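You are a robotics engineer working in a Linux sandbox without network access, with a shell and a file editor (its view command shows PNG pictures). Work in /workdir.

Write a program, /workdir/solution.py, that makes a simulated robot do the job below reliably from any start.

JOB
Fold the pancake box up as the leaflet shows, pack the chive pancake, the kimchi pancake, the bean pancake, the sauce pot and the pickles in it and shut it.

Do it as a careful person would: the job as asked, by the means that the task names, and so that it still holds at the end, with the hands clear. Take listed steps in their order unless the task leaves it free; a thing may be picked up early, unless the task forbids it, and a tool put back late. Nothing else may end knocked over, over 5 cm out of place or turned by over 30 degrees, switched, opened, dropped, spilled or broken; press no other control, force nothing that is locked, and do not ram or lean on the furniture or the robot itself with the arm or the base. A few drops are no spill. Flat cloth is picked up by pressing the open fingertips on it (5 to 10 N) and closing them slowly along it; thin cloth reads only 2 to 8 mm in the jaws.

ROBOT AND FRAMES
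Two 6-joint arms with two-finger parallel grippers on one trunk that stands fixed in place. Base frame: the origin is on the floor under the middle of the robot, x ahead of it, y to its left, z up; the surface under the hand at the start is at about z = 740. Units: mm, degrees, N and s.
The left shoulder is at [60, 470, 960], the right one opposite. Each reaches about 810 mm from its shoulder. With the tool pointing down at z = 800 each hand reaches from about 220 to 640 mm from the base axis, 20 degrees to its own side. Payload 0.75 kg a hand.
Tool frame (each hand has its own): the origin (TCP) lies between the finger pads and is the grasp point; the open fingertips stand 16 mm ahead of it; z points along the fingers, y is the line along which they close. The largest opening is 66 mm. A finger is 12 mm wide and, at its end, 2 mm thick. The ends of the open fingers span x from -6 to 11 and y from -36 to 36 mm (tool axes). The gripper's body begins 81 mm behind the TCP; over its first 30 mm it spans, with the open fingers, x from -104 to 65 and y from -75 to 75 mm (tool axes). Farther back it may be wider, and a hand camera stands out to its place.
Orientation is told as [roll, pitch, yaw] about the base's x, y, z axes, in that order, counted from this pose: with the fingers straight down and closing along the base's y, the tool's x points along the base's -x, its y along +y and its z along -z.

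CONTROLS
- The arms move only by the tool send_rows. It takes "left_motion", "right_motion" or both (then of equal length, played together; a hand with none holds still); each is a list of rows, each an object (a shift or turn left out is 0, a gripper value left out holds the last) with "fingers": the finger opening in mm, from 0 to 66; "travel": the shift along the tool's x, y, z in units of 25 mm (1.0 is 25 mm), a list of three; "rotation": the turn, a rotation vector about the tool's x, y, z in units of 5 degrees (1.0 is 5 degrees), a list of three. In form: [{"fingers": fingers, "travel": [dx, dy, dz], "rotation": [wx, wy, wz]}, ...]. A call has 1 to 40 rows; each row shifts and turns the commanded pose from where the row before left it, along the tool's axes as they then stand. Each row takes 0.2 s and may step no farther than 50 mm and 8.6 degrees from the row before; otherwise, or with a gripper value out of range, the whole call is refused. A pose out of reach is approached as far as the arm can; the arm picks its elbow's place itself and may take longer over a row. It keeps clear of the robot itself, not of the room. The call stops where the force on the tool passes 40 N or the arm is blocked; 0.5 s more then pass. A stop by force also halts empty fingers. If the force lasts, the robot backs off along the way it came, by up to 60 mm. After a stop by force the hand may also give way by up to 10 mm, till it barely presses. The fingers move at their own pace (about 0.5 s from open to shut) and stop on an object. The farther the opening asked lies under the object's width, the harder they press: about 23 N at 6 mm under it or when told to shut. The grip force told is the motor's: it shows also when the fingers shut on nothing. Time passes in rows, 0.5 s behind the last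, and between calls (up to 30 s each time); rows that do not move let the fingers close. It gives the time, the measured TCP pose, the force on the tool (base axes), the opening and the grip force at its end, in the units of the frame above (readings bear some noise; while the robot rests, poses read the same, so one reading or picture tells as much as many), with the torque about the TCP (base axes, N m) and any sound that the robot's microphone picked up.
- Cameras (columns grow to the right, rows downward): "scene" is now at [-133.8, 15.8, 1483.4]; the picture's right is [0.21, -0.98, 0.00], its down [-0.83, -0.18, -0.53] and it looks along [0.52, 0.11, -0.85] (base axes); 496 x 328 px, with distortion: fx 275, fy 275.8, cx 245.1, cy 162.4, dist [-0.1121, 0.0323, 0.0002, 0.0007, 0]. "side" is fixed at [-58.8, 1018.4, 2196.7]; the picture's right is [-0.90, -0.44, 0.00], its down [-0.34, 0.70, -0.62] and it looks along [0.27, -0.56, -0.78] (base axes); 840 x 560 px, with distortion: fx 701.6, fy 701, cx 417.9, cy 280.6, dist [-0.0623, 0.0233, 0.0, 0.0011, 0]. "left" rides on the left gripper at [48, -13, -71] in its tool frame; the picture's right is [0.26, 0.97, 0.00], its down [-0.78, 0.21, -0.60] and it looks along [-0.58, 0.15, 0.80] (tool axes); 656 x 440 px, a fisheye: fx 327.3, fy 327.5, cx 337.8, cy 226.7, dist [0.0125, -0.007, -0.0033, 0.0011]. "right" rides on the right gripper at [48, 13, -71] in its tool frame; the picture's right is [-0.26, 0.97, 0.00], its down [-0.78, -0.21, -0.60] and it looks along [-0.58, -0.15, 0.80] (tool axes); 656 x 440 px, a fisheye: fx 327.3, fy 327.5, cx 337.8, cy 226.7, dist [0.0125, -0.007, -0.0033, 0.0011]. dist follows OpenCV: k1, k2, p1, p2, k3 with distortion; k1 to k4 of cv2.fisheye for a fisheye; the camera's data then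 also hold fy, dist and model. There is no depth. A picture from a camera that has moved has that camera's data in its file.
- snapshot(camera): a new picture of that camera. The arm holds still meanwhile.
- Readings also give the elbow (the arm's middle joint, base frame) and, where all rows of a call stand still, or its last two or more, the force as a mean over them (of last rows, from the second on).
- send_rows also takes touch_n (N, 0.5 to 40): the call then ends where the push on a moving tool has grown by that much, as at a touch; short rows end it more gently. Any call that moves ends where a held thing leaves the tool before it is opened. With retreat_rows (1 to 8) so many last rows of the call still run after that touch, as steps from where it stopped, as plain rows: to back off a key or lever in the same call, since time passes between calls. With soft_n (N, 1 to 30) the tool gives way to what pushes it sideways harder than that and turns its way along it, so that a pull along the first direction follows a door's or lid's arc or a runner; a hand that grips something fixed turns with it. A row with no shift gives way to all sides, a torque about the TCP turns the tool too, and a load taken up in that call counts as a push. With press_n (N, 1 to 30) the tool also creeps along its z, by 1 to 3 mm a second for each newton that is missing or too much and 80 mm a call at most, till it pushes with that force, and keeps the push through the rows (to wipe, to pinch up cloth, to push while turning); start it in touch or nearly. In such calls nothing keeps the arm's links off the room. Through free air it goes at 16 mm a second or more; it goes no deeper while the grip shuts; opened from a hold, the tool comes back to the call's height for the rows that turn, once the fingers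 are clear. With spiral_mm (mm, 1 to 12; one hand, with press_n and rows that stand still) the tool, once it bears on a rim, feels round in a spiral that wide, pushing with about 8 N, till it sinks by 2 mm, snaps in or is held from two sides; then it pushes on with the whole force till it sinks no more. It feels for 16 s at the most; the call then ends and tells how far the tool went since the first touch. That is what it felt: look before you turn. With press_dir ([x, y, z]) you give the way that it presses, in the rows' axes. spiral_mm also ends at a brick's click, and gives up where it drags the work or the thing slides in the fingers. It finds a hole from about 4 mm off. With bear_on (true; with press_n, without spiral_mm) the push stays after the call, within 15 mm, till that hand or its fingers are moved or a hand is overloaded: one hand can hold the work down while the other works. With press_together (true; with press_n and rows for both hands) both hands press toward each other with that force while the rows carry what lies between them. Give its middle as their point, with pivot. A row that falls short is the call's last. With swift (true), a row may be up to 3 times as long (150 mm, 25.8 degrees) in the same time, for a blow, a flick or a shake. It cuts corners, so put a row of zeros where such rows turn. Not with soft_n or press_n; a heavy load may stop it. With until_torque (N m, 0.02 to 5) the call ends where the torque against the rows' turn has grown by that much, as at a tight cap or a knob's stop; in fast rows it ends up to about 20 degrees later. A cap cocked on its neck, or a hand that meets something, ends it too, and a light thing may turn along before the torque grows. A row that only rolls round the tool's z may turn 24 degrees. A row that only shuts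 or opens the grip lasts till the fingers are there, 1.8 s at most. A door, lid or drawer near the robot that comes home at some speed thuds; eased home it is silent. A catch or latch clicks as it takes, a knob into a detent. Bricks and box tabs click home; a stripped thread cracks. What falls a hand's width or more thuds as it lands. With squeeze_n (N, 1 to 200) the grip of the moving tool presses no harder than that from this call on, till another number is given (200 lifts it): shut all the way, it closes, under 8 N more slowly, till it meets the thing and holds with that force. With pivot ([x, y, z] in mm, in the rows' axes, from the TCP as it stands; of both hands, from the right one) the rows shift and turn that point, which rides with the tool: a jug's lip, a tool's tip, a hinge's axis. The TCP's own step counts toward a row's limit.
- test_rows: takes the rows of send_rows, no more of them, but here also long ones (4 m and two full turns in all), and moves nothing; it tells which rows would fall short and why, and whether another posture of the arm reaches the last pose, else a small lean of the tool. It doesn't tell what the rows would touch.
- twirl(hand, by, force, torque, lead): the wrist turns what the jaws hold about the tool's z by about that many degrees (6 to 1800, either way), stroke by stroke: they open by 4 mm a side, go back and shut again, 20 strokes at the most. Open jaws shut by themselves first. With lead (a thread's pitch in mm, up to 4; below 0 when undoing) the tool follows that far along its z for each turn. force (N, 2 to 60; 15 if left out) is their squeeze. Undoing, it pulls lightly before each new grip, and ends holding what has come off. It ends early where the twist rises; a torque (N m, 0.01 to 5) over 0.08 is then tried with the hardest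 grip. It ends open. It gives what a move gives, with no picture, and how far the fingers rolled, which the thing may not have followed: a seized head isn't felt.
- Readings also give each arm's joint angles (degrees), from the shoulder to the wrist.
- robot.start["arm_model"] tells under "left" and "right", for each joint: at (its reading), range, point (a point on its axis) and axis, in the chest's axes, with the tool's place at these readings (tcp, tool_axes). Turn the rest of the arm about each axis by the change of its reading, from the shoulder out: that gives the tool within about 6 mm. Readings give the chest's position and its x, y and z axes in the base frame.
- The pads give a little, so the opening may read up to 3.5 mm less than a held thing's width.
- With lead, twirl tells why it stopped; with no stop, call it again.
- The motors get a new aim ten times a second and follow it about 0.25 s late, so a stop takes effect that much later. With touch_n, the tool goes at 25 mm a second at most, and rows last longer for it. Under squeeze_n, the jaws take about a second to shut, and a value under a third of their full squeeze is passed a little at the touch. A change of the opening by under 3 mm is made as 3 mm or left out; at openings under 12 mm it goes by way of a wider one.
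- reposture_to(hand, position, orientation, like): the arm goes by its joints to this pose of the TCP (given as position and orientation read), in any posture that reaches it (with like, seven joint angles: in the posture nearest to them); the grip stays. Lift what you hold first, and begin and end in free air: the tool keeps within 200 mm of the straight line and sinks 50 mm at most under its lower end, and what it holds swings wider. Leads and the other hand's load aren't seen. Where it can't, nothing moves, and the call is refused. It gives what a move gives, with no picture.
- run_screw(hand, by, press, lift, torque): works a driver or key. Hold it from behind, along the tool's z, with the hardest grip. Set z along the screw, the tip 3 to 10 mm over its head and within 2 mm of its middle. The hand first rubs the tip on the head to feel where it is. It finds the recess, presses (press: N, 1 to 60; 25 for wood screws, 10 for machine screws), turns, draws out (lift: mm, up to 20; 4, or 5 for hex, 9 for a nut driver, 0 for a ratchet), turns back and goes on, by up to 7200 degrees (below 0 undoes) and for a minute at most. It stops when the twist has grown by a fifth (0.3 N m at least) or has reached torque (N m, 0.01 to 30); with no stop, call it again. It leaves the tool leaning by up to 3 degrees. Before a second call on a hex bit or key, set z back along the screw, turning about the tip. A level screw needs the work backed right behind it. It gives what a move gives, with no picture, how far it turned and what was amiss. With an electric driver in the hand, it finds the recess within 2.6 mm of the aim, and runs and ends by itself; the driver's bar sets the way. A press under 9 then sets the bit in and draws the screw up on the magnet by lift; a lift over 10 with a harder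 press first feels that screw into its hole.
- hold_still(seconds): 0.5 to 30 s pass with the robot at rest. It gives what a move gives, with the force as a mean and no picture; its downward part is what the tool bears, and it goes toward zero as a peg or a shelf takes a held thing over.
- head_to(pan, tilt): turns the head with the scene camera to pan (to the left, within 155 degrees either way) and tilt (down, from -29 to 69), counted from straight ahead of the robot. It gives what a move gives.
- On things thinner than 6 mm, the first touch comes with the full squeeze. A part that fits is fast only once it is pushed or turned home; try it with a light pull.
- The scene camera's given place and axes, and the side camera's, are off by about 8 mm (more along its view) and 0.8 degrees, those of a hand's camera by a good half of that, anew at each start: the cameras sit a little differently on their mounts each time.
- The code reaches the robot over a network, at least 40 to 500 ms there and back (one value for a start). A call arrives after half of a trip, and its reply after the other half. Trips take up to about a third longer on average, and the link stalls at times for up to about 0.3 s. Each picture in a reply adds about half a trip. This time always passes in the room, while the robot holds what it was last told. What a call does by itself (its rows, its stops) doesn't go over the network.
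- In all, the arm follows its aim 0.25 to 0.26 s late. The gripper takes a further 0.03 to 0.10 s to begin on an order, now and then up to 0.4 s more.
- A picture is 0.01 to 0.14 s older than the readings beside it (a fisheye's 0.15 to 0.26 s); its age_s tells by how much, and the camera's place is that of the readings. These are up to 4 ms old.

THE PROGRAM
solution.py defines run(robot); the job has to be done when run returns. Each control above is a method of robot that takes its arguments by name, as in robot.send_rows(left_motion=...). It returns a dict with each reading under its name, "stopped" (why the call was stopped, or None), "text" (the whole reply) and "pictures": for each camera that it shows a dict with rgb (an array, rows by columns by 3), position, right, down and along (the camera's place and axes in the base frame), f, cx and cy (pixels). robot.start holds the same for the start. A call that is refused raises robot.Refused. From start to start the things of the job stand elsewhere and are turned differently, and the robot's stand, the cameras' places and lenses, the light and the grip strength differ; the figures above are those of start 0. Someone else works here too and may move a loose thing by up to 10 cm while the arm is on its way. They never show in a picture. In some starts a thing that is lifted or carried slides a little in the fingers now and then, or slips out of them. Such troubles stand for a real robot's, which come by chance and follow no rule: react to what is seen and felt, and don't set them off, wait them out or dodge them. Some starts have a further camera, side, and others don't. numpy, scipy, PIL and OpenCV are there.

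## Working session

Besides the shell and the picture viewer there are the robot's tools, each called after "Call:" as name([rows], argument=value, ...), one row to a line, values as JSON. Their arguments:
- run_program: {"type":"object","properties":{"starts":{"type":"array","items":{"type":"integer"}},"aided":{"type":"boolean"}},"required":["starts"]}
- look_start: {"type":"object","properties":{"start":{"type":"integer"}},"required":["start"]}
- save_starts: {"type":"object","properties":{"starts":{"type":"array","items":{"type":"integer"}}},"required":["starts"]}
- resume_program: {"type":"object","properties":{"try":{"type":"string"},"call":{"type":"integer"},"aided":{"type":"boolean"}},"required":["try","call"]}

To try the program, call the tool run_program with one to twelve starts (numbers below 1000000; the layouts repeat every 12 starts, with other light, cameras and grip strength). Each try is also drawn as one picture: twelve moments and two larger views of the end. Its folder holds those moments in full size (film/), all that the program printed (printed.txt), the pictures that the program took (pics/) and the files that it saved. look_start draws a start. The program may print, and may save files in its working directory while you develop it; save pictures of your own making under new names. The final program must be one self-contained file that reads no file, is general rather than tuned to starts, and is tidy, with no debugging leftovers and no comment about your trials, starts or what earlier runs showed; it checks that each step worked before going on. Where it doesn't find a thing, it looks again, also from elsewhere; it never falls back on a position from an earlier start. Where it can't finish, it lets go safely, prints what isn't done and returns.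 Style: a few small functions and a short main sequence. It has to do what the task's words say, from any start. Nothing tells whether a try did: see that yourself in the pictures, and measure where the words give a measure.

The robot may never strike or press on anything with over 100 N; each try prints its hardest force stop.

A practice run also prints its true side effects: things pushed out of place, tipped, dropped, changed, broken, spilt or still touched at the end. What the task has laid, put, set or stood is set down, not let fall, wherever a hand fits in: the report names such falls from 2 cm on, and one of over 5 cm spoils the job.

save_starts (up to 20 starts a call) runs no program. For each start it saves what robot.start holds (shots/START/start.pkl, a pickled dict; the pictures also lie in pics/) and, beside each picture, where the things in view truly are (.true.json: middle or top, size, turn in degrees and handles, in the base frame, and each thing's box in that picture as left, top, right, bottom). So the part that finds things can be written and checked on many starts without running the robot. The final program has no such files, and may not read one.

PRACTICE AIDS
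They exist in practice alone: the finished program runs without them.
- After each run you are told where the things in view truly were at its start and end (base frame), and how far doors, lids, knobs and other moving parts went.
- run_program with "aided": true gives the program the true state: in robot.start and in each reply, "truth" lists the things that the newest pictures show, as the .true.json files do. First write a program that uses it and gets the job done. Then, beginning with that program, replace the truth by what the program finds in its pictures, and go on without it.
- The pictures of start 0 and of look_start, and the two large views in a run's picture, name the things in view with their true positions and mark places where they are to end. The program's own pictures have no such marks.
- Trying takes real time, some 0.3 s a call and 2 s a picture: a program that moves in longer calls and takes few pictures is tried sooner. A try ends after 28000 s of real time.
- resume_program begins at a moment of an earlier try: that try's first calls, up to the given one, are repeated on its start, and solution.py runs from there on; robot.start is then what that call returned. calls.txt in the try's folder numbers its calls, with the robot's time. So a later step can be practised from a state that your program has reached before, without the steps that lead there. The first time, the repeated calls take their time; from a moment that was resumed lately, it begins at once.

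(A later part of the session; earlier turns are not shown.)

```bash
cd /workdir/w; cat core.py pack.py main.py
```

```text
import re
import cv2
import numpy as np
from contextlib import contextmanager, suppress
from dataclasses import dataclass, replace
from scipy.spatial import cKDTree
from scipy.spatial.transform import Rotation

# ---------------------------------------------------------------- geometry

X, Y, Z = np.eye(3)
DOWN = np.diag([-1.0, 1.0, -1.0])
TABLE = 740.0


def rot(axis, degrees):
    """Rotation matrix about a unit axis."""
    return cv2.Rodrigues(np.radians(degrees) * np.asarray(axis, float))[0]


def unit(v):
    return np.asarray(v) / (np.linalg.norm(v, axis=-1, keepdims=True) + 1e-12)


def capped(v, most):
    return v * min(1, most / (np.linalg.norm(v) + 1e-12))


def turn_between(a, b):
    """Rotation vector, in degrees and in the axes a, that takes a to b."""
    return Rotation.from_matrix(a.T @ b).as_rotvec(degrees=True)


def sin(degrees):
    return np.sin(np.radians(degrees))


def cos(degrees):
    return np.cos(np.radians(degrees))


def atan(y, x):
    return np.degrees(np.arctan2(y, x))


def acos(x):
    return np.degrees(np.arccos(np.clip(x, -1, 1)))


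# ---------------------------------------------------------------- arms

UPPER, FORE, HAND, CRANK, REACH = 305.9, 300.0, 199.7, 11.3, 597
TIP = np.array([4.1, 0.0, 16.4])
GIVE = np.array([0.6, 0.216, 0.25, 1.5, 0.6, 2.0])  # degrees a joint yields per N m
EASY = np.array([0, 0, 0, 0, 40, 0])


class Arm:
    """One arm: its kinematics, and commands that allow for friction, sag and load."""

    def __init__(self, name, reply):
        self.name = name
        self.shoulder = np.array([60.0, 470.0 if name == "left" else -470.0, 960.0])
        self.signs = np.array([-1, 1, 1, -1, 1, -1]) if name == "left" else np.ones(6)
        self.offsets, self.mount = np.zeros(6), np.zeros(6)
        self.drag = np.array([[.05, .55, .4, .15, .1, .1], [0] * 6, [0, -.1, -.13, -.8, -.5, 0]]).T.copy()
        spread = np.array([[.1, .3, .3, .1, .1, .1], [0, .04, .04, 0, 0, 0], [0, .04, .04, .4, .3, 0]]).T
        self.doubt = np.array([np.diag(s ** 2) for s in spread])
        self.read(reply)
        self.rebase()

    def read(self, reply):
        angles = reply[self.name + "_orientation"]
        self.reading = (np.array(reply[self.name + "_position"], float),
                        Rotation.from_euler("xyz", angles, degrees=True).as_matrix() @ DOWN)
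        self.joints = np.delete(reply[self.name + "_joint angles"], 2) * self.signs
        self.force = np.array(reply[self.name + "_force"], float)  #DEV
        self.opening, self.grip = reply[self.name + "_opening"], reply[self.name + "_grip_force"]

    def rebase(self):
        """Take the measured pose as the commanded one, as the robot does after a stop."""
        self.command, self.unsure = self.reading, True
        self.aim = self.joints + self.offsets
        self.heading, self.trim = np.zeros(6), np.zeros(6)
        self.push = np.zeros(3)
        self.gap = self.opening

    def forward(self, q):
        """Fingertip midpoint and tool axes at the joint angles q."""
        waist = rot(Z, q[0])
        upper, fore = waist @ rot(Y, q[1] + CRANK), waist @ rot(Y, q[1] + q[2])
        axes = fore @ rot(Z, q[3]) @ rot(Y, q[4]) @ rot(Z, q[5])
        return self.shoulder + UPPER * upper[:, 2] + FORE * fore[:, 2] + axes @ (TIP + HAND * Z), axes

    def wrist(self, tip, axes):
        return tip - axes @ (TIP + HAND * Z) - self.shoulder

    def inverse(self, tip, axes, like):
        """The joint angles nearest to `like` that give this pose."""
        wrist = self.wrist(tip, axes)
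        span = np.clip(np.linalg.norm(wrist), 50, REACH)
        waist, slope = atan(wrist[1], wrist[0]), acos(unit(wrist)[2])
        upper = slope - acos((UPPER ** 2 + span ** 2 - FORE ** 2) / (2 * UPPER * span))
        fore = slope + acos((FORE ** 2 + span ** 2 - UPPER ** 2) / (2 * FORE * span))
        m = (rot(Z, waist) @ rot(Y, fore)).T @ axes
        roll, pitch, spin = atan(m[1, 2], m[0, 2]), acos(m[2, 2]), atan(m[2, 1], -m[2, 0])
        arm = [waist, upper - CRANK, fore - upper + CRANK]
        flipped = [roll - np.copysign(180, roll), -pitch, spin - np.copysign(180, spin)]
        return min(np.array([arm + [roll, pitch, spin], arm + flipped]), key=lambda q: abs(q - like).sum())

    def jacobian(self, q):
        """Fingertip travel in mm per degree of each joint."""
        tip = self.forward(q)[0]
        return np.array([self.forward(q + step)[0] - tip for step in 0.01 * np.eye(6)]).T * 100

    def compliance(self):
        """Fingertip travel in mm per newton."""
        jacobian = self.jacobian(self.aim)
        return jacobian * GIVE @ jacobian.T * 0.0573

    def where(self):
        """True fingertip midpoint and tool axes; the pose reading is finer than the joints' readings."""
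        (tip, axes), (read_tip, read_axes) = self.forward(self.joints + self.offsets), self.forward(self.joints)
        tcp, fine_axes = self.reading
        return tip + tcp + fine_axes @ TIP - read_tip, axes @ read_axes.T @ fine_axes

    def drag_terms(self):
        """Per joint: the way it moves, that times its load, and its load from gravity."""
        q = self.aim
        fore = rot(Y, q[1] + q[2])
        rolled = fore @ rot(Z, q[3])
        hand = 0.71 * np.cross(Z, rolled @ rot(Y, q[4]) @ Z)
        elbow = 3.75 * sin(q[1] + q[2]) + hand[1]
        load = np.array([0, elbow + 6.45 * sin(q[1] + CRANK), elbow, hand @ fore[:, 2], hand @ rolled[:, 1], 0])
        return np.c_[self.heading, self.heading * abs(load), load]

    def row(self, q, gap, push):
        """The row that brings the joints to q while the fingertips exert `push`."""
        self.heading = np.clip(self.heading + (q - self.aim) / 0.15, -1, 1)
        self.aim, self.gap, self.push = q, gap, push
        lead = (self.drag_terms() * self.drag).sum(1) + GIVE * (push @ self.jacobian(q)) * 0.0573
        tip, axes = self.forward(q - self.offsets + self.trim + lead)
        old_tcp, old_axes = self.command
        shift, turn = capped(tip - axes @ TIP - old_tcp, 48), capped(turn_between(old_axes, axes), 8.3)
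        self.command = (old_tcp + shift, old_axes @ rot(turn, 1))
        return {"travel": (shift @ old_axes / 25).tolist(), "rotation": (turn / 5).tolist(),
                "fingers": float(np.clip(gap, 0, 66))}

    def learn(self):
        """Refine friction and sag from where a move through free air came to rest."""
        if self.unsure:
            return
        tcp, axes = self.command
        lag = self.inverse(tcp + axes @ TIP, axes, self.joints) - self.joints
        for j, terms in enumerate(self.drag_terms()):
            if abs(terms[0]) > 0.99:
                gain = self.doubt[j] @ terms / (terms @ self.doubt[j] @ terms + 0.15 ** 2)
                self.drag[j] += gain * np.clip(lag[j] - terms @ self.drag[j], -0.6, 0.6)
                self.doubt[j] -= np.outer(gain, terms @ self.doubt[j])


# ---------------------------------------------------------------- the food

LOOKOUTS = [(470, 370, 200, 0), (350, 250, 180, 0), (530, 420, 190, 25), (270, 400, 190, 0), (400, 520, 190, 10),
            (550, 240, 180, 25), (610, 450, 170, 25), (380, 370, 190, 10), (270, 570, 200, 0), (270, 220, 200, 0),
            (320, 60, 200, 10), (420, 80, 200, 15)]
ANY_YAW = range(0, 180, 10)


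def survey(rig, foods):
    """Look over the table with both hands till these foods have been seen."""
    missing = list(foods)
    for x, y, z, pitch in LOOKOUTS:
        goals = {arm: rig.at([x, y * np.sign(arm.shoulder[1]), TABLE + z], lean(-X, pitch) @ DOWN, 66)
                 for arm in rig.arms if y > 150 or arm is rig.front}
        rig.travel({arm: goal.above(headroom(rig, arm) + 20) for arm, goal in goals.items()}, headroom(rig, rig.back))
        for view in [hand_view(rig, arm) for arm in goals]:
            for food in list(missing):
                if place_seen := spot(view, food):
                    rig.foods[food] = place_seen[:2]
                    missing.remove(food)
        if not missing:
            return
    raise Trouble(f"the {missing[0].name} is not to be seen")


def headroom(rig, arm):
    """How high an arm's fingertips must go to pass over the box."""
    return max(80, card(rig.angles).edges[:, 0, 2].max() + 35 if arm is rig.back else 0) if rig.angles else 50


def grip_for(arm, middle, yaws, pitch):
    """The easiest tool axes of this pitch that reach a spot with the jaws along one of the yaws, or None."""
    options = []
    for axes in [upright(yaw + half) @ rot(Y, -pitch) for yaw in yaws for half in (0, 180)]:
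        tips = middle, middle + 100 * Z
        q = np.max([abs(arm.inverse(tip, axes, EASY)) for tip in tips], 0)
        if max(np.linalg.norm(arm.wrist(tip, axes)) for tip in tips) < 582 and q[1] < 68 and q[4] < 120 and q[5] < 150:
            options.append((q[3] + q[5], axes))
    return min(options, key=lambda option: option[0], default=(0, None))[1]


def yaws_of(food, yaw):
    return [yaw] if food.length > food.width else ANY_YAW


def locate(rig, arm, food):
    """Find a food from close above, starting where it was last seen."""
    for _ in range(5):
        middle, yaw = rig.foods[food]
        grips = (grip_for(arm, middle, yaws, pitch) for yaws in (yaws_of(food, yaw), ANY_YAW) for pitch in range(0, 49, 8))
        axes = next((axes for axes in grips if axes is not None), None)
        if axes is None:
            raise Trouble(f"the {food.name} lies out of reach")
        above = rig.at(middle + 95 * Z + 22 * axes[:, 0] - 40 * axes[:, 2] * [1, 1, 0], axes, 66)
        far = np.linalg.norm((above.at - rig.aimed(arm).at)[:2]) > 60
        rig.travel({arm: above}, headroom(rig, arm) if far else 80)
        beside = [(other, *rig.foods[other]) for other in rig.packed if other.length > other.width]
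        place_seen = spot(hand_view(rig, arm), food, 3 * (abs(rig.frame.local(middle)) < 100).all(), beside)
        rig.say(f'locate {food.name} {place_seen and (place_seen[0] - middle, round(place_seen[2], 1))}')  #DEV
        if not place_seen:
            survey(rig, [food])
            continue
        rig.foods[food] = place_seen[:2]
        if np.linalg.norm(place_seen[0] - middle) < 25 and place_seen[2] < 5:
            return place_seen[:2]
    raise Trouble(f"the {food.name} is not to be seen clearly")


def take_hold(rig, arm, food):
    """Close the jaws step by step till they feel the food. Tells whether they do."""
    around = rig.aimed(arm)
    for gap in food.width - np.arange(-1, 15, 3.1):
        rig.go(arm, around.moved(0, gap=gap), wait=3, squeeze_n=5)
        rig.say(f'step {gap:.1f} {arm.opening:.1f} {arm.grip:.1f}')  #DEV
        if arm.grip > 1.8:
            return True
    return arm.grip > 0.6


def carry(rig, arm, food, goal, yaws, steepest):
    """Pick a food up and set it down at `goal`. Tells whether the arm reaches both places."""
    middle, yaw = rig.foods[food]
    for pitch in range(0, steepest + 1, 4):
        take, leave = grip_for(arm, middle, yaws_of(food, yaw), pitch), grip_for(arm, goal, yaws, pitch)
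        if take is not None and leave is not None:
            break
    else:
        return False
    depth = max(food.height - 14, 3 + heel(take))
    start, end = (rig.at(at + depth * Z + 8 * axes[:, 2] * [1, 1, 0], axes, 66) for at, axes in ((middle, take), (goal, leave)))
    rig.approach(arm, start.moved(25 * Z), 60)
    rig.go(arm, start, step=8)
    rig.say(f'down {pitch}', arm)  #DEV
    if take_hold(rig, arm, food):
        start.gap = end.gap = arm.gap
        rig.go(arm, start.above(headroom(rig, arm)), step=12)
        rig.play({arm: rig.swing(arm, end.above(headroom(rig, arm)), 20)})
        rig.go(arm, end.above(65), step=15)
    rig.say(f'carried {arm.grip:.1f}', arm); rig.truly([hand_view(rig, arm)], [])  #DEV
    if held := arm.grip > 0.5:
        rig.settle(arm)
        rig.go(arm, end.moved(10 * Z), step=8)
        rig.go(arm, end, step=3, wait=2)
        rig.foods[food] = goal, atan(leave[1, 0], leave[0, 0])
        rig.say('set', arm)  #DEV
    loose = rig.aimed(arm).moved(0, gap=food.width + 4 if held else 66)
    rig.go(arm, loose, wait=4)
    rig.go(arm, loose.above(70), step=10, squeeze_n=200)
    return True


def rake(rig, arm, food):
    """Draw a food that lies too far off for a grip nearer, with both fingertips behind it."""
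    middle, yaw = rig.foods[food]
    away = unit((middle - arm.shoulder) * [1, 1, 0])
    if food.length > food.width:
        away = max((rot(Z, yaw + turn) @ X for turn in (0, 90, 180, 270)), key=away.dot)
    axes = upright(atan(away[1], away[0])) @ rot(Y, -34)
    behind = middle + (22 + max(food.width, food.length * abs(away @ rot(Z, yaw) @ X)) / 2) * away + 7 * Z
    rig.approach(arm, rig.at(behind + 25 * Z, axes, 40), 60)
    rig.go(arm, rig.at(behind, axes, 40), rig.at(behind - 100 * away, axes, 40), rig.at(behind - 90 * away, axes, 40), step=6)
    rig.foods[food] = middle - 90 * away, yaw


def work_room(rig):
    """Points of the table that the box passes over, and that the hands come close to as they fold it."""
    frames = [on_the_way(rig.frame, x, share) for x, share in ((460, 0.4), (460, 0.7), (460, 1), (415, 1), (370, 1))]
    hands = on_the_way(rig.frame, 395, 1).world([(x, y, 0) for x in (-40, 20) for y in (-215, 400, 430, 460)])
    return cKDTree(np.vstack([frame.world(card({}).edges[:, 0]) for frame in frames] + [hands]))


def set_aside(rig, arm, food):
    """Move a food to the nearest free spot within easy reach."""
    spots = rig.table
    room = work_room(rig).query(spots)[0]
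    for other, (middle, _) in rig.foods.items():
        if other is not food:
            room = np.minimum(room, np.linalg.norm(spots - middle, axis=1) - other.length / 2)
    reach = np.linalg.norm((spots - arm.shoulder)[:, :2], axis=1)
    cost = (np.linalg.norm(spots - rig.foods[food][0], axis=1) + 30 * np.maximum(0, food.length / 2 + 32 - room)
            + 30 * np.maximum(0, abs(reach - 420) - 130))
    if not carry(rig, arm, food, spots[cost.argmin()], ANY_YAW, 32):
        rake(rig, arm, food)


def arm_for(rig, food):
    return rig.arms[int(rig.foods[food][0][1] < 0)]


def clear_table(rig):
    """Find the food, and move what lies in the way of the folding."""
    survey(rig, FOODS)
    for food in FOODS:
        arm, room = arm_for(rig, food), work_room(rig)

        def in_the_way(middle, yaw):
            half = (food.length - food.width) / 2 * rot(Z, yaw) @ X
            return room.query([middle - half, middle + half])[0].min() < food.width / 2 + 18
        tries = 0
        while in_the_way(*rig.foods[food]) and in_the_way(*locate(rig, arm, food)):
            if (tries := tries + 1) > 4:
                raise Trouble(f"the {food.name} stays in the way")
            with rig.trying():
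                set_aside(rig, arm, food)
            locate(rig, arm, food)


SLOTS = [(45, 32, 90), (-45, 32, 90), (0, -48, 90), (59, -47, 50), (-59, -47, 130)]


def pack(rig, food):
    """Lay a food in its slot in the box; the slots of the long pancakes are on the side of the arm that brings them."""
    arm, (x, y, turn) = arm_for(rig, food), SLOTS[FOODS.index(food)]
    flip = rig.side(arm) if food.height < 20 else -rig.side(arm)
    for _ in range(6):
        watch(rig, *rig.arms)
        look(rig)
        other = rig.other(arm)
        rig.travel({other: rig.aimed(other).moved(90 * rig.side(other) * Y)}, 0)
        goal, way = rig.frame.world([x, flip * y, 3]), rig.frame.axes @ rot(Z, flip * turn) @ X
        locate(rig, arm, food)
        with rig.trying():
            if not carry(rig, arm, food, goal, [atan(way[1], way[0])], 16):
                set_aside(rig, arm, food)
        middle, yaw = locate(rig, arm, food)
        if np.linalg.norm(middle - goal) < 8 and (food.length == food.width or abs(way @ rot(Z, yaw) @ Y) < sin(10)):
            rig.packed.append(food)
            return
    raise Trouble(f"the {food.name} does not get into the box")


# ---------------------------------------------------------------- shutting

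def on_lid(angle):
    """A finger behind the lid, when back wall and lid together have turned by this angle."""
    at = folded("lid", np.array([-40, 295, -2]), {"back": min(angle - 6, 93), "lid": max(6, angle - 93)})
    axes = lean(-X, 10) @ lean(Y, np.interp(angle, [40, 150], [50, 45])) @ DOWN
    return pose(at, axes, np.interp(angle, [150, 163], [66, 0]), Y, np.interp(angle, [140, 145], [0, -3]) * Z)


def lower_lid(rig):
    """Swing the lid over till its wings are inside and its flap is just above the front wall."""
    arm, first = rig.back, rig.angles["back"] + 0.75 * rig.angles["lid"] - 4
    hold(rig, rig.front, 0, -94, (-5, 45, 20), 52, 10)
    rig.travel({arm: on_lid(first).backed(65)}, 250)
    rig.go(arm, *map(on_lid, np.linspace(first, 100, 12)), step=10)
    rig.go(arm, *map(on_lid, range(105, 141, 5)), step=5)
    rig.say('at140', arm)  #DEV
    lifted = rig.aimed(rig.front).above(66)
    rig.go(rig.front, lifted, lifted.moved(10 * Z - 45 * Y))
    rig.go(arm, *map(on_lid, np.linspace(145, 163, 4)), step=5)
    rig.say('low', arm)  #DEV
    rig.angles.update(back=90, lid=73)


def fork(lid, flap, more=0):
    """One fingertip on the lid and the other on the flap, when their creases stand at these angles."""
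    angles = {"back": 90, "lid": lid, "flap": flap}
    upper, lower = folded("lid", np.array([35, 298, 0]), angles), folded("flap", np.array([35, 350, 0]), angles)
    span = upper - lower
    return pose(upper + Z, lean(-Y, atan(span[2], span[1])) @ DOWN, np.linalg.norm(span) + more, Y)


def tuck_flap(rig):
    """Bend the flap in behind the front wall, with a finger behind the box as a stop."""
    arm, ready = rig.front, fork(73, min(rig.angles["flap"], 75) - 3, 4)
    rig.travel({arm: ready.moved(15 * Z)})
    rig.go(arm, ready, step=8)
    rig.say('fork', arm)  #DEV
    stop = pose([0, 100, 36], rig.aimed(rig.back).axes)
    rig.go(rig.back, rig.aimed(rig.back).above(110), stop.moved([0, 25, 60]), stop.moved(25 * Y), stop.pushing(-2 * Y), step=10)
    work(rig, arm, *[fork(73, flap, -2).pushing((flap - 55) / 8 * Y) for flap in (60, 75, 90, 104)], wait=3)
    rig.say('push', arm)  #DEV
    work(rig, arm, *[fork(lid, flap, -2).pushing([0, 5, -2]) for lid, flap in ((77, 102), (81, 97))], step=2)
    rig.say('in', arm)  #DEV
    work(rig, arm, pose([35, -94, 56], rig.aimed(arm).axes, 42, -Y, -3 * Z))


def press_lid(rig):
    """Press the lid down with one fingertip till the other stands on the front wall."""
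    level = pose([35, -93, 52], DOWN, 38, -Y, -3 * Z)
    if not rig.front.push.any():
        rig.approach(rig.front, level.above(90))
    work(rig, rig.front, level, level.pushing(-10 * Z), wait=25)
    rig.say('press', rig.front)  #DEV
    rig.play({arm: rig.line(arm, [rig.aimed(arm).above(80)], 5) for arm in rig.arms})
    rig.angles.update(lid=90, flap=90)


def shut(rig):
    """Close the lid, and see that it stays level with the walls."""
    for tries in range(4):
        watch(rig, *rig.arms)
        look(rig, "lid")
        turned = rig.angles["back"] + rig.angles["lid"]
        if turned > 178:
            return
        if tries < 3:
            with rig.trying():
                if turned < 167:
                    lower_lid(rig)
                    watch(rig, rig.front)
                    look(rig)
                    tuck_flap(rig)
                press_lid(rig)
    raise Trouble("the lid does not stay down")


# ---------------------------------------------------------------- the job

def get_bearings(rig):
    rig.call("head_to", pan=0, tilt=52)
    if not any(calibrate(rig) for _ in range(3)):
        raise Trouble("the hands' pictures of the box do not agree")


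def pack_all(rig):
    for food in FOODS:
        pack(rig, food)


def run(robot):
    rig = Rig(robot)
    to_do = [("finding the box", get_bearings), ("making room", clear_table), ("folding the box", fold_box),
             ("packing the food", pack_all), ("shutting the lid", shut)]
    try:
        while to_do:
            to_do[0][1](rig)
            del to_do[0]
    except (Trouble, robot.Refused) as trouble:
        rig.let_go()
        print(f"Not done: {', '.join(name for name, _ in to_do)} ({trouble}).")
```

```bash
cd /workdir/w; cat see.py eyes.py
```

```text
# ---------------------------------------------------------------- pictures

@dataclass
class View:
    """A picture with its camera's place and axes."""
    picture: dict
    origin: np.ndarray
    axes: np.ndarray

    def moved(self, by):
        """Shifted along and turned about its own axes."""
        return View(self.picture, self.origin + self.axes @ by[:3], self.axes @ rot(by[3:], 1))

    def pixels(self, points):
        p, k = self.picture, self.picture["dist"]
        x, y, z = np.moveaxis((points - self.origin) @ self.axes, -1, 0)
        radius = np.hypot(x, y) + 1e-9
        angle = np.arctan2(radius, z)
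        if p["model"] == "fisheye":
            spread = angle * np.polyval([*k[::-1], 1], np.minimum(angle, 1.5) ** 2)
        else:
            slope = np.tan(np.minimum(angle, 1.2))
            spread = slope * np.polyval([k[4], k[1], k[0], 1], slope ** 2)
        return np.stack([p["cx"] + p["f"] * spread * x / radius, p["cy"] + p["fy"] * spread * y / radius], -1)

    def colours(self, pixels):
        """The colours at a grid of pixels; black outside the picture."""
        return cv2.remap(self.picture["rgb"].astype(np.float32), pixels.astype(np.float32), None, cv2.INTER_LINEAR)

    def across(self, edges):
        """Where edge points show, and which way is outward there."""
        at, along, out = (self.pixels(edges[:, 0] + 0.1 * way) for way in (0, edges[:, 1], edges[:, 2]))
        normals = unit(along - at)[:, ::-1] * [1, -1]
        return at, normals * np.sign(((out - at) * normals).sum(1))[:, None]


def view_of(picture):
    axes = Rotation.from_matrix(np.c_[picture["right"], picture["down"], picture["along"]]).as_matrix()
    return View(picture, np.array(picture["position"], float), axes)


def brown_ends(inside, drop, outside):
    """How sharply brown, yellow or orange gives way to the grey of the table, whatever shadow lies on it."""
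    tint = outside[..., 0] / (outside[..., 2] + 1)
    plain = (inside[..., 0] > 1.22 * tint * inside[..., 2]) & (inside[..., 0] > 50) & (outside[..., 2] > 40) & (tint < 1.7)
    return plain * (drop[..., 0] - tint * drop[..., 2]) / (inside[..., 0] + 1)


def black_ends(inside, drop, outside):
    """How sharply a black finger gives way to something light."""
    return (inside[..., 0] < 70) * (outside[..., 0] > 85) * drop[..., 0] / -200


@dataclass
class Shape:
    """Edge points (each a place, a way along and a way out), and the convex solids (normals, levels) they bound."""
    edges: np.ndarray
    solids: list
    contrast: object = brown_ends

    def placed(self, origin, axes):
        return Shape(self.edges @ axes.T + np.outer(X, origin),
                     [(normals @ axes.T, levels + normals @ axes.T @ origin) for normals, levels in self.solids],
                     self.contrast)

    def within(self, frame):
        return self.placed(frame.origin, frame.axes)

    def depth(self, origin, rays):
        """How far each ray gets before it meets the shape."""
        depth = np.full(len(rays), np.inf)
        for normals, levels in self.solids:
            rates = rays @ normals.T + 1e-12
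            meets = (levels - normals @ origin) / rates
            enters, leaves = np.where(rates < 0, meets, 0).max(1), np.where(rates > 0, meets, np.inf).min(1)
            depth = np.where(enters < leaves, np.minimum(depth, enters), depth)
        return depth

    def outline(self, view):
        """Which edge points lie on the outline in this view."""
        rays = unit(self.edges[:, 0] - view.origin)
        aside = unit(np.cross(rays, self.edges[:, 1]))
        aside *= np.sign((aside * self.edges[:, 2]).sum(1))[:, None] / view.picture["f"]
        return np.flatnonzero(np.all([np.isinf(self.depth(view.origin, rays + k * aside)) for k in (0.05, 3, 7)], 0))


def joined(shapes):
    return Shape(np.vstack([s.edges for s in shapes]), [solid for s in shapes for solid in s.solids])


def plate(outline, low, high):
    """A convex outline given thickness."""
    corners = np.c_[outline, np.zeros(len(outline))]
    edges, normals, levels = [], [Z, -Z], [high, -low]
    for a, b in zip(corners, np.roll(corners, -1, 0)):
        out = unit(np.cross(b - a, Z))
        out *= np.sign(out @ (a - corners.mean(0)))
        normals.append(out)
        levels.append(out @ a)
        for at in np.linspace(a, b, 2 * int(np.linalg.norm(b - a) / 7) + 1)[1::2]:
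            edges += [(at + high * Z, unit(b - a), out + Z), (at + low * Z, unit(b - a), out - Z)]
    return Shape(np.array(edges), [(np.array(normals), np.array(levels))])


PLATES = {name: plate(panel[3], 0, 3) for name, panel in PANELS.items()}


def card(angles, names=PANELS):
    """Panels of the box, in its frame, with the creases at these angles."""
    shapes = []
    for name in names:
        origin, *ends = folded(name, np.array([0 * Z, X, Y, Z]), angles)
        shapes.append(PLATES[name].placed(origin, (ends - origin).T))
    return joined(shapes)


def finger_edges(gap):
    """The fingers' edges as their own camera sees them, in the tool's frame."""
    lines = (((-0.97, -0.08, 16.38), (-21.3, 5.2, -44), -X), ((-0.97, -0.08, 16.38), (11.5, -0.08, 16.38), Z),
             ((9.27, 0.32, 16.38), (21.6, 25.9, -44), (1, 0.3, 0.3)))
    edges = np.array([(a + s * (b - a) + gap / 2 * Y, unit(b - a), out)
                      for a, b, out in np.array(lines) for s in np.linspace(0.1, 0.72, 10)])
    return Shape(np.vstack([edges, edges * [1, -1, 1]]), [], black_ends)


def sight(view, shape, reach):
    """Which of a shape's edge points are found within `reach` pixels, where, and the edges' normals there."""
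    chosen = shape.outline(view)
    at, normals = view.across(shape.edges[chosen])
    if not len(chosen):
        return chosen, at, normals
    steps = np.arange(-reach - 5, reach + 5.1, 0.5)
    spots = at[:, None] + steps[:, None] * normals[:, None]
    colours = np.mean([view.colours(spots + k * normals[:, None, ::-1] * [1, -1]) for k in range(-2, 3)], 0)
    score = shape.contrast(colours[:, :-20], colours[:, 8:-12] - colours[:, 12:-8], colours[:, 20:])
    peak = score[:, 1:-1].argmax(1)
    before, top, after = (score[np.arange(len(peak)), peak + k] for k in range(3))
    offset = steps[peak + 11] + 0.25 * (after - before) / np.maximum(2 * top - before - after, 1e-6)
    good = (top > 0.05) & (top >= np.maximum(before, after)) & (np.minimum(before, after) > 0)
    return chosen[good], (at + offset[:, None] * normals)[good], normals[good]


def fit(scene, spreads, reaches):
    """The values for which the (view, shape) pairs of scene(values) agree best, their doubts, and how many
    edge points agree in each pair."""
    spreads = np.array(spreads, float)
    values = 0 * spreads
    for reach in reaches:
        found = [sight(view, shape, reach) for view, shape in scene(values)]

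        def misses(values):
            return [((view.pixels(shape.edges[chosen, 0]) - at) * normals).sum(1)
                    for (view, shape), (chosen, at, normals) in zip(scene(values), found)]
        miss = np.concatenate(misses(values))
        slopes = np.array([np.concatenate(misses(values + step)) - miss for step in np.diag(spreads) / 100]) * 100
        change = 0 * spreads
        for scale in np.geomspace(reach, reach / 6, 12):
            weights = 0.03 * scale ** 2 / (scale ** 2 + (miss + change @ slopes) ** 2) ** 2
            doubt = np.linalg.inv(slopes * weights @ slopes.T + np.eye(len(values)))
            change = -doubt @ (slopes * weights @ miss + values / spreads)
        values = values + change * spreads
    return values, spreads * np.sqrt(np.diag(doubt)), [int((abs(miss) < 1.5).sum()) for miss in misses(values)]


GRID = 4.0
PLAN = np.stack(np.meshgrid(np.arange(-100, 1000, GRID), np.arange(-760, 760, GRID), TABLE, indexing="ij"), -1)[:, :, 0]


def tints(colours):
    """How much redder than blue, and than green, colours are."""
    red, green, blue = np.moveaxis(np.log(colours + 4), -1, 0)
    return red - blue, red - green


def search(view, parts, frames):
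    """Slide the box over the table from each of these frames; the frame in which it covers the most brown."""
    colours = view.colours(view.pixels(PLAN))
    warm, ruddy = tints(colours)
    lit = (colours[..., 1] > 50) & (PLAN[..., 0] > 180) & (PLAN[..., 0] < 700) & (abs(PLAN[..., 1]) < 550)
    grey, brown = np.percentile(warm[lit], [40, 95])
    brownness = np.float32(lit * np.clip((warm - (grey + brown) / 2) / 0.1, -1, 1))
    best = -np.inf, None
    for frame in frames:
        covered = np.zeros(PLAN.shape[:2], np.float32)
        for part in parts:
            points = frame.world(part.edges[:, 0]) - view.origin
            shadow = view.origin + points * (TABLE - view.origin[2]) / points[:, 2:]
            cv2.fillConvexPoly(covered, cv2.convexHull(np.int32((shadow - PLAN[0, 0])[:, 1::-1] / GRID + 0.5)), 1)
        left, top, width, height = cv2.boundingRect(np.uint8(covered))
        scores = cv2.matchTemplate(brownness, covered[top:top + height, left:left + width], cv2.TM_CCORR)
        row, column = np.unravel_index(scores.argmax(), scores.shape)
        if (score := scores.max() / covered.sum()) > best[0]:
            best = score, Frame(frame.origin + GRID * np.array([row - top, column - left, 0]), frame.axes[:, 1])
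    return best


HUES = {"grey": (0.38, 0.17), "brown": (0.88, 0.35), "yellow": (1.42, 0.44), "red": (1.6, 0.95), "green": (0.72, -0.13)}


@dataclass(frozen=True)
class Food:
    """A thing to pack: its size, and the hues and size of the patch that it shows from above."""
    name: str
    length: float
    width: float
    height: float
    hues: tuple
    patch: tuple


FOODS = [Food("chive pancake", 100, 50, 17, ("yellow", "green"), (98, 48)),
         Food("kimchi pancake", 100, 50, 17, ("red",), (98, 48)),
         Food("bean pancake", 56, 56, 17, ("yellow",), (53, 53)),
         Food("sauce pot", 51, 51, 25, ("red",), (34, 26)),
         Food("pickles", 51, 51, 25, ("green",), (34, 26))]
FINE_PLAN = np.stack(np.meshgrid(np.arange(190, 850.0), np.arange(-720, 720.0), TABLE), -1)[:, :, 0]


def showing(view, hues, darkest=40):
    """The view with its picture turned into 1 where it has one of these hues, and 0 elsewhere."""
    colours = cv2.GaussianBlur(view.picture["rgb"].astype(np.float32), (0, 0), 0.7)
    warm, ruddy = tints(colours)
    nearest = np.argmin([(warm - a) ** 2 + (ruddy - b) ** 2 for a, b in HUES.values()], 0)
    marks = np.isin(list(HUES), hues)[nearest] & (colours.max(-1) > darkest)
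    return View({**view.picture, "rgb": marks}, view.origin, view.axes)


def table_top(view):
    """Points that lie well within the table's edges."""
    bare = np.uint8(showing(view, ("grey",), 70).colours(view.pixels(PLAN)) * (abs(PLAN[..., 0] - 440) < 200) > 0.5)
    bare = cv2.morphologyEx(cv2.medianBlur(bare, 5), cv2.MORPH_OPEN, np.ones((23, 23)), borderValue=0)
    cv2.fillConvexPoly(bare, cv2.convexHull(cv2.findNonZero(bare)), 1)
    return PLAN[cv2.erode(bare, np.ones((25, 25))) > 0]


def spot(view, food, floor=0, beside=()):
    """Where a food lies: its middle, the yaw of its length, and the mm by which its size is off; or None."""
    top, marked = view.pixels(FINE_PLAN + (floor + food.height) * Z), showing(view, food.hues)
    patch = marked.colours(top) > 0.5
    if food.patch[0] > food.length - 10:
        patch &= marked.colours(view.pixels(FINE_PLAN + (floor + 4) * Z)) > 0.5
    patch = np.uint8(patch)
    for other, middle, yaw in beside:
        corners = cv2.boxPoints((tuple((middle - FINE_PLAN[0, 0])[:2]), (other.length + 4, other.width + 4), float(yaw)))
        cv2.fillConvexPoly(patch, np.int32(corners + 0.5), 0)
    patch = cv2.morphologyEx(patch, cv2.MORPH_CLOSE, np.ones((9, 9)))
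    plain, found = showing(view, ("grey", "brown"), 65).colours(top), []
    for contour in cv2.findContours(patch, cv2.RETR_EXTERNAL, cv2.CHAIN_APPROX_NONE)[0]:
        (x, y), (a, b), yaw = cv2.minAreaRect(contour)
        off = abs(np.array([max(a, b), min(a, b)]) - food.patch)
        if (off < 0.22 * np.array(food.patch)).all() and cv2.contourArea(contour) > 0.68 * a * b:
            ring = np.int32(contour[:, 0] + 5 * unit(contour[:, 0] - (x, y)))
            if plain.take(ring @ [1, patch.shape[1]], mode="clip").mean() > 0.5:
                found.append((FINE_PLAN[0, 0] + (x, y, floor), yaw + 90 * (b > a), off.max()))
    return min(found, key=lambda place: place[2], default=None)


# ---------------------------------------------------------------- looking

def raw_view(rig, camera):
    return view_of(rig.call("snapshot", camera=camera)["pictures"][camera])


def corrected(view, arm, joints, errors):
    """A hand's view, given the offsets of the arm's six joints and the six errors of its camera's mount."""
    (tip, axes), (read_tip, read_axes) = arm.forward(joints + errors[:6]), arm.forward(joints)
    view, turn = view.moved(errors[6:]), axes @ read_axes.T
    return View(view.picture, tip + turn @ (view.origin - read_tip), turn @ view.axes)


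def hand_view(rig, arm):
    return corrected(raw_view(rig, arm.name), arm, arm.joints, np.r_[arm.offsets, arm.mount])


def head_view(rig):
    """The table as the head sees it, with both hands out of the way."""
    rig.travel({arm: rig.at(arm.shoulder * [0, 1.1, 0] + [300, 0, 1040], DOWN, 66) for arm in rig.arms}, 260)
    return raw_view(rig, "scene").moved(rig.head_mount)


def find_box(rig, view):
    """Where the box roughly lies, from the head's view."""
    parts = [card(rig.angles, [name]) for name in PANELS]
    turns = range(-40, 41, 2) if rig.angles else range(1, 360, 2)
    score, frame = search(view, parts, [rig.frame.moved([0, 0, turn]) for turn in turns])
    if score < 0.4:
        raise Trouble("the box is not to be seen")
    return frame.moved(fit(lambda by: [(view, card(rig.angles).within(frame.moved(by)))], [10, 10, 3], [6, 3, 2])[0])


STATIONS = [(-60, 150, 90, 0, 10, 45), (-70, 120, 70, -15, 25, 0), (0, 140, 70, -10, 35, 90), (30, 200, 110, 10, 20, 120),
            (-80, 230, 140, 15, 0, 60), (-70, 130, 120, 20, 40, 20), (-40, 250, 180, 10, 45, 70), (-100, 130, 170, -10, 15, -30)]


def calibrate(rig):
    """Look at the flat box from many sides, and fit its place with the errors of the joints and cameras."""
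    head = head_view(rig)
    frame, flat, shots = find_box(rig, head), card({}), []
    rig.frame = Frame([400, 0], Y)
    for x, y, z, *tilt in STATIONS:
        rig.travel({arm: pose([x, rig.side(arm) * y, z], rig.tilted(arm, *tilt), 66) for arm in rig.arms}, 0)
        for index, arm in enumerate(rig.arms):
            fingers = finger_edges(arm.opening).placed(*arm.reading)
            shots.append((index, raw_view(rig, arm.name), arm.joints, fingers))

    def scene(values):
        shape = flat.within(frame.moved(values[30:]))
        pairs = [(head.moved(values[24:30]), shape)]
        for index, view, joints, fingers in shots:
            errors = values[12 * index:12 * index + 12]
            pairs += [(corrected(view, rig.arms[index], joints, errors), shape), (view.moved(errors[6:]), fingers)]
        return pairs
    spreads = 2 * [1, 0.5, 0.5, 2.5, 1.5, 2.5, 4, 4, 4, 0.35, 0.35, 0.35] + [8, 8, 12, 0.7, 0.7, 0.7, 20, 20, 2]
    values, _, agreeing = fit(scene, spreads, [45, 30, 20, 12, 6, 4, 4])
    rig.say(f'calibrated {sorted(agreeing[1::2])[:3]} {values[:6]} {values[12:18]}')  #DEV
    if sorted(agreeing[1::2])[2] < 50:
        return False
    for arm, errors in zip(rig.arms, (values[:12], values[12:24])):
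        arm.offsets, arm.mount, arm.aim = errors[:6], errors[6:], arm.aim + errors[:6]
    rig.head_mount, rig.frame = values[24:30], frame.moved(values[30:])
    rig.table = table_top(head.moved(rig.head_mount))
    return True


def watch(rig, *arms):
    """Take hands to where they overlook the box."""
    def post(arm):
        if arm is rig.back and "back" in rig.angles:
            return pose([-35, 210, 280], rig.tilted(arm, 14, -6, 15), 66)
        return pose([-35, rig.side(arm) * 135, 170], rig.tilted(arm, 16, 10, 15), 66)
    rig.travel({arm: post(arm) for arm in arms}, 250 if rig.back in arms and "back" in rig.angles else 110)


def refit(rig, views):
    """Fit the box's place and its loose creases to its outline. Tells how many edge points agree."""
    loose = [name for name in rig.angles if name in LID_PARTS or "inner" not in rig.angles]

    def state(by):
        return rig.frame.moved(by), {**rig.angles, **{name: rig.angles[name] + a for name, a in zip(loose, by[3:])}}

    def scene(by):
        frame, angles = state(by)
        shape = card(angles).within(frame)
        return [(view, shape) for view in views]
    by, _, agreeing = fit(scene, [30, 30, 12] + [12] * len(loose), [45, 30, 20, 12, 6, 4, 3])
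    rig.frame, rig.angles = state(by)
    return sum(agreeing)


def flutes(view, frame, angles, ear):
    """How clearly the corrugation shows where an ear's upper edge would be."""
    corners = np.array(PANELS[ear][3])
    ys = np.linspace(abs(corners[4, 1]) + 8, abs(corners[2, 1]), 100)
    edge = np.c_[np.interp(ys, abs(corners[:1:-1, 1]), corners[:1:-1, 0]), np.sign(corners[0, 1]) * ys, np.full(100, 1.5)]
    light = np.log(view.colours(view.pixels(frame.world(folded(ear, edge, angles))[None]))[..., 0] + 30)
    return abs(np.mean(np.clip(light - cv2.blur(light, (15, 1)), -0.15, 0.15) * np.exp(2j * np.pi * ys / 7.5)))


def sweep(rig, views, name):
    """Try a crease at all its angles, with the crease that carries it, and keep what agrees best."""
    parent, now = PANELS[name][0], rig.angles.setdefault(name, 0)

    def outline(angles):
        shape = card(angles).within(rig.frame)
        found = sum(len(np.unique(sight(view, shape, 3)[1] // 7, axis=0)) for view in views)
        return found - abs(angles[name] - now) / 15

    def ribs(angles):
        return sum(flutes(view, rig.frame, angles, name) for view in views)
    if parent not in ("base", "back"):
        sweep(rig, views, parent)
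    if name.endswith(" ear"):
        trials = [{name: a, parent: rig.angles[parent] + b} for a in range(-40, 125) for b in (-1.5, 0, 1.5)]
    elif name in ("back", "lid"):
        trials = [{"back": b, "lid": total - b} for b in range(0, 91, 10) for total in range(b - 10, 3 * b + 40, 2) if total < b + 96]
    else:
        trials = [{name: a} for a in range(0, 125, 2)]
    rig.angles = max(({**rig.angles, **trial} for trial in trials), key=ribs if name.endswith(" ear") else outline)
    return refit(rig, views)


def examine(rig, views, unsure):
    agreeing = refit(rig, views)
    for name in unsure:
        agreeing = sweep(rig, views, name)
    return agreeing


def look(rig, *unsure):
    """Find the box's place anew with the free hands' cameras, and the angles of the creases named."""
    for _ in range(3):
        views = [hand_view(rig, arm) for arm in rig.arms if not arm.push.any()]
        rig.before()  #DEV
        agreeing = examine(rig, views, unsure)
        agreeing = rig.truly(views, unsure, agreeing)  #DEV
        if agreeing > 45 * len(views):
            return
        rig.frame = find_box(rig, head_view(rig))
        watch(rig, *rig.arms)
    raise Trouble("the box does not look as it should")
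```

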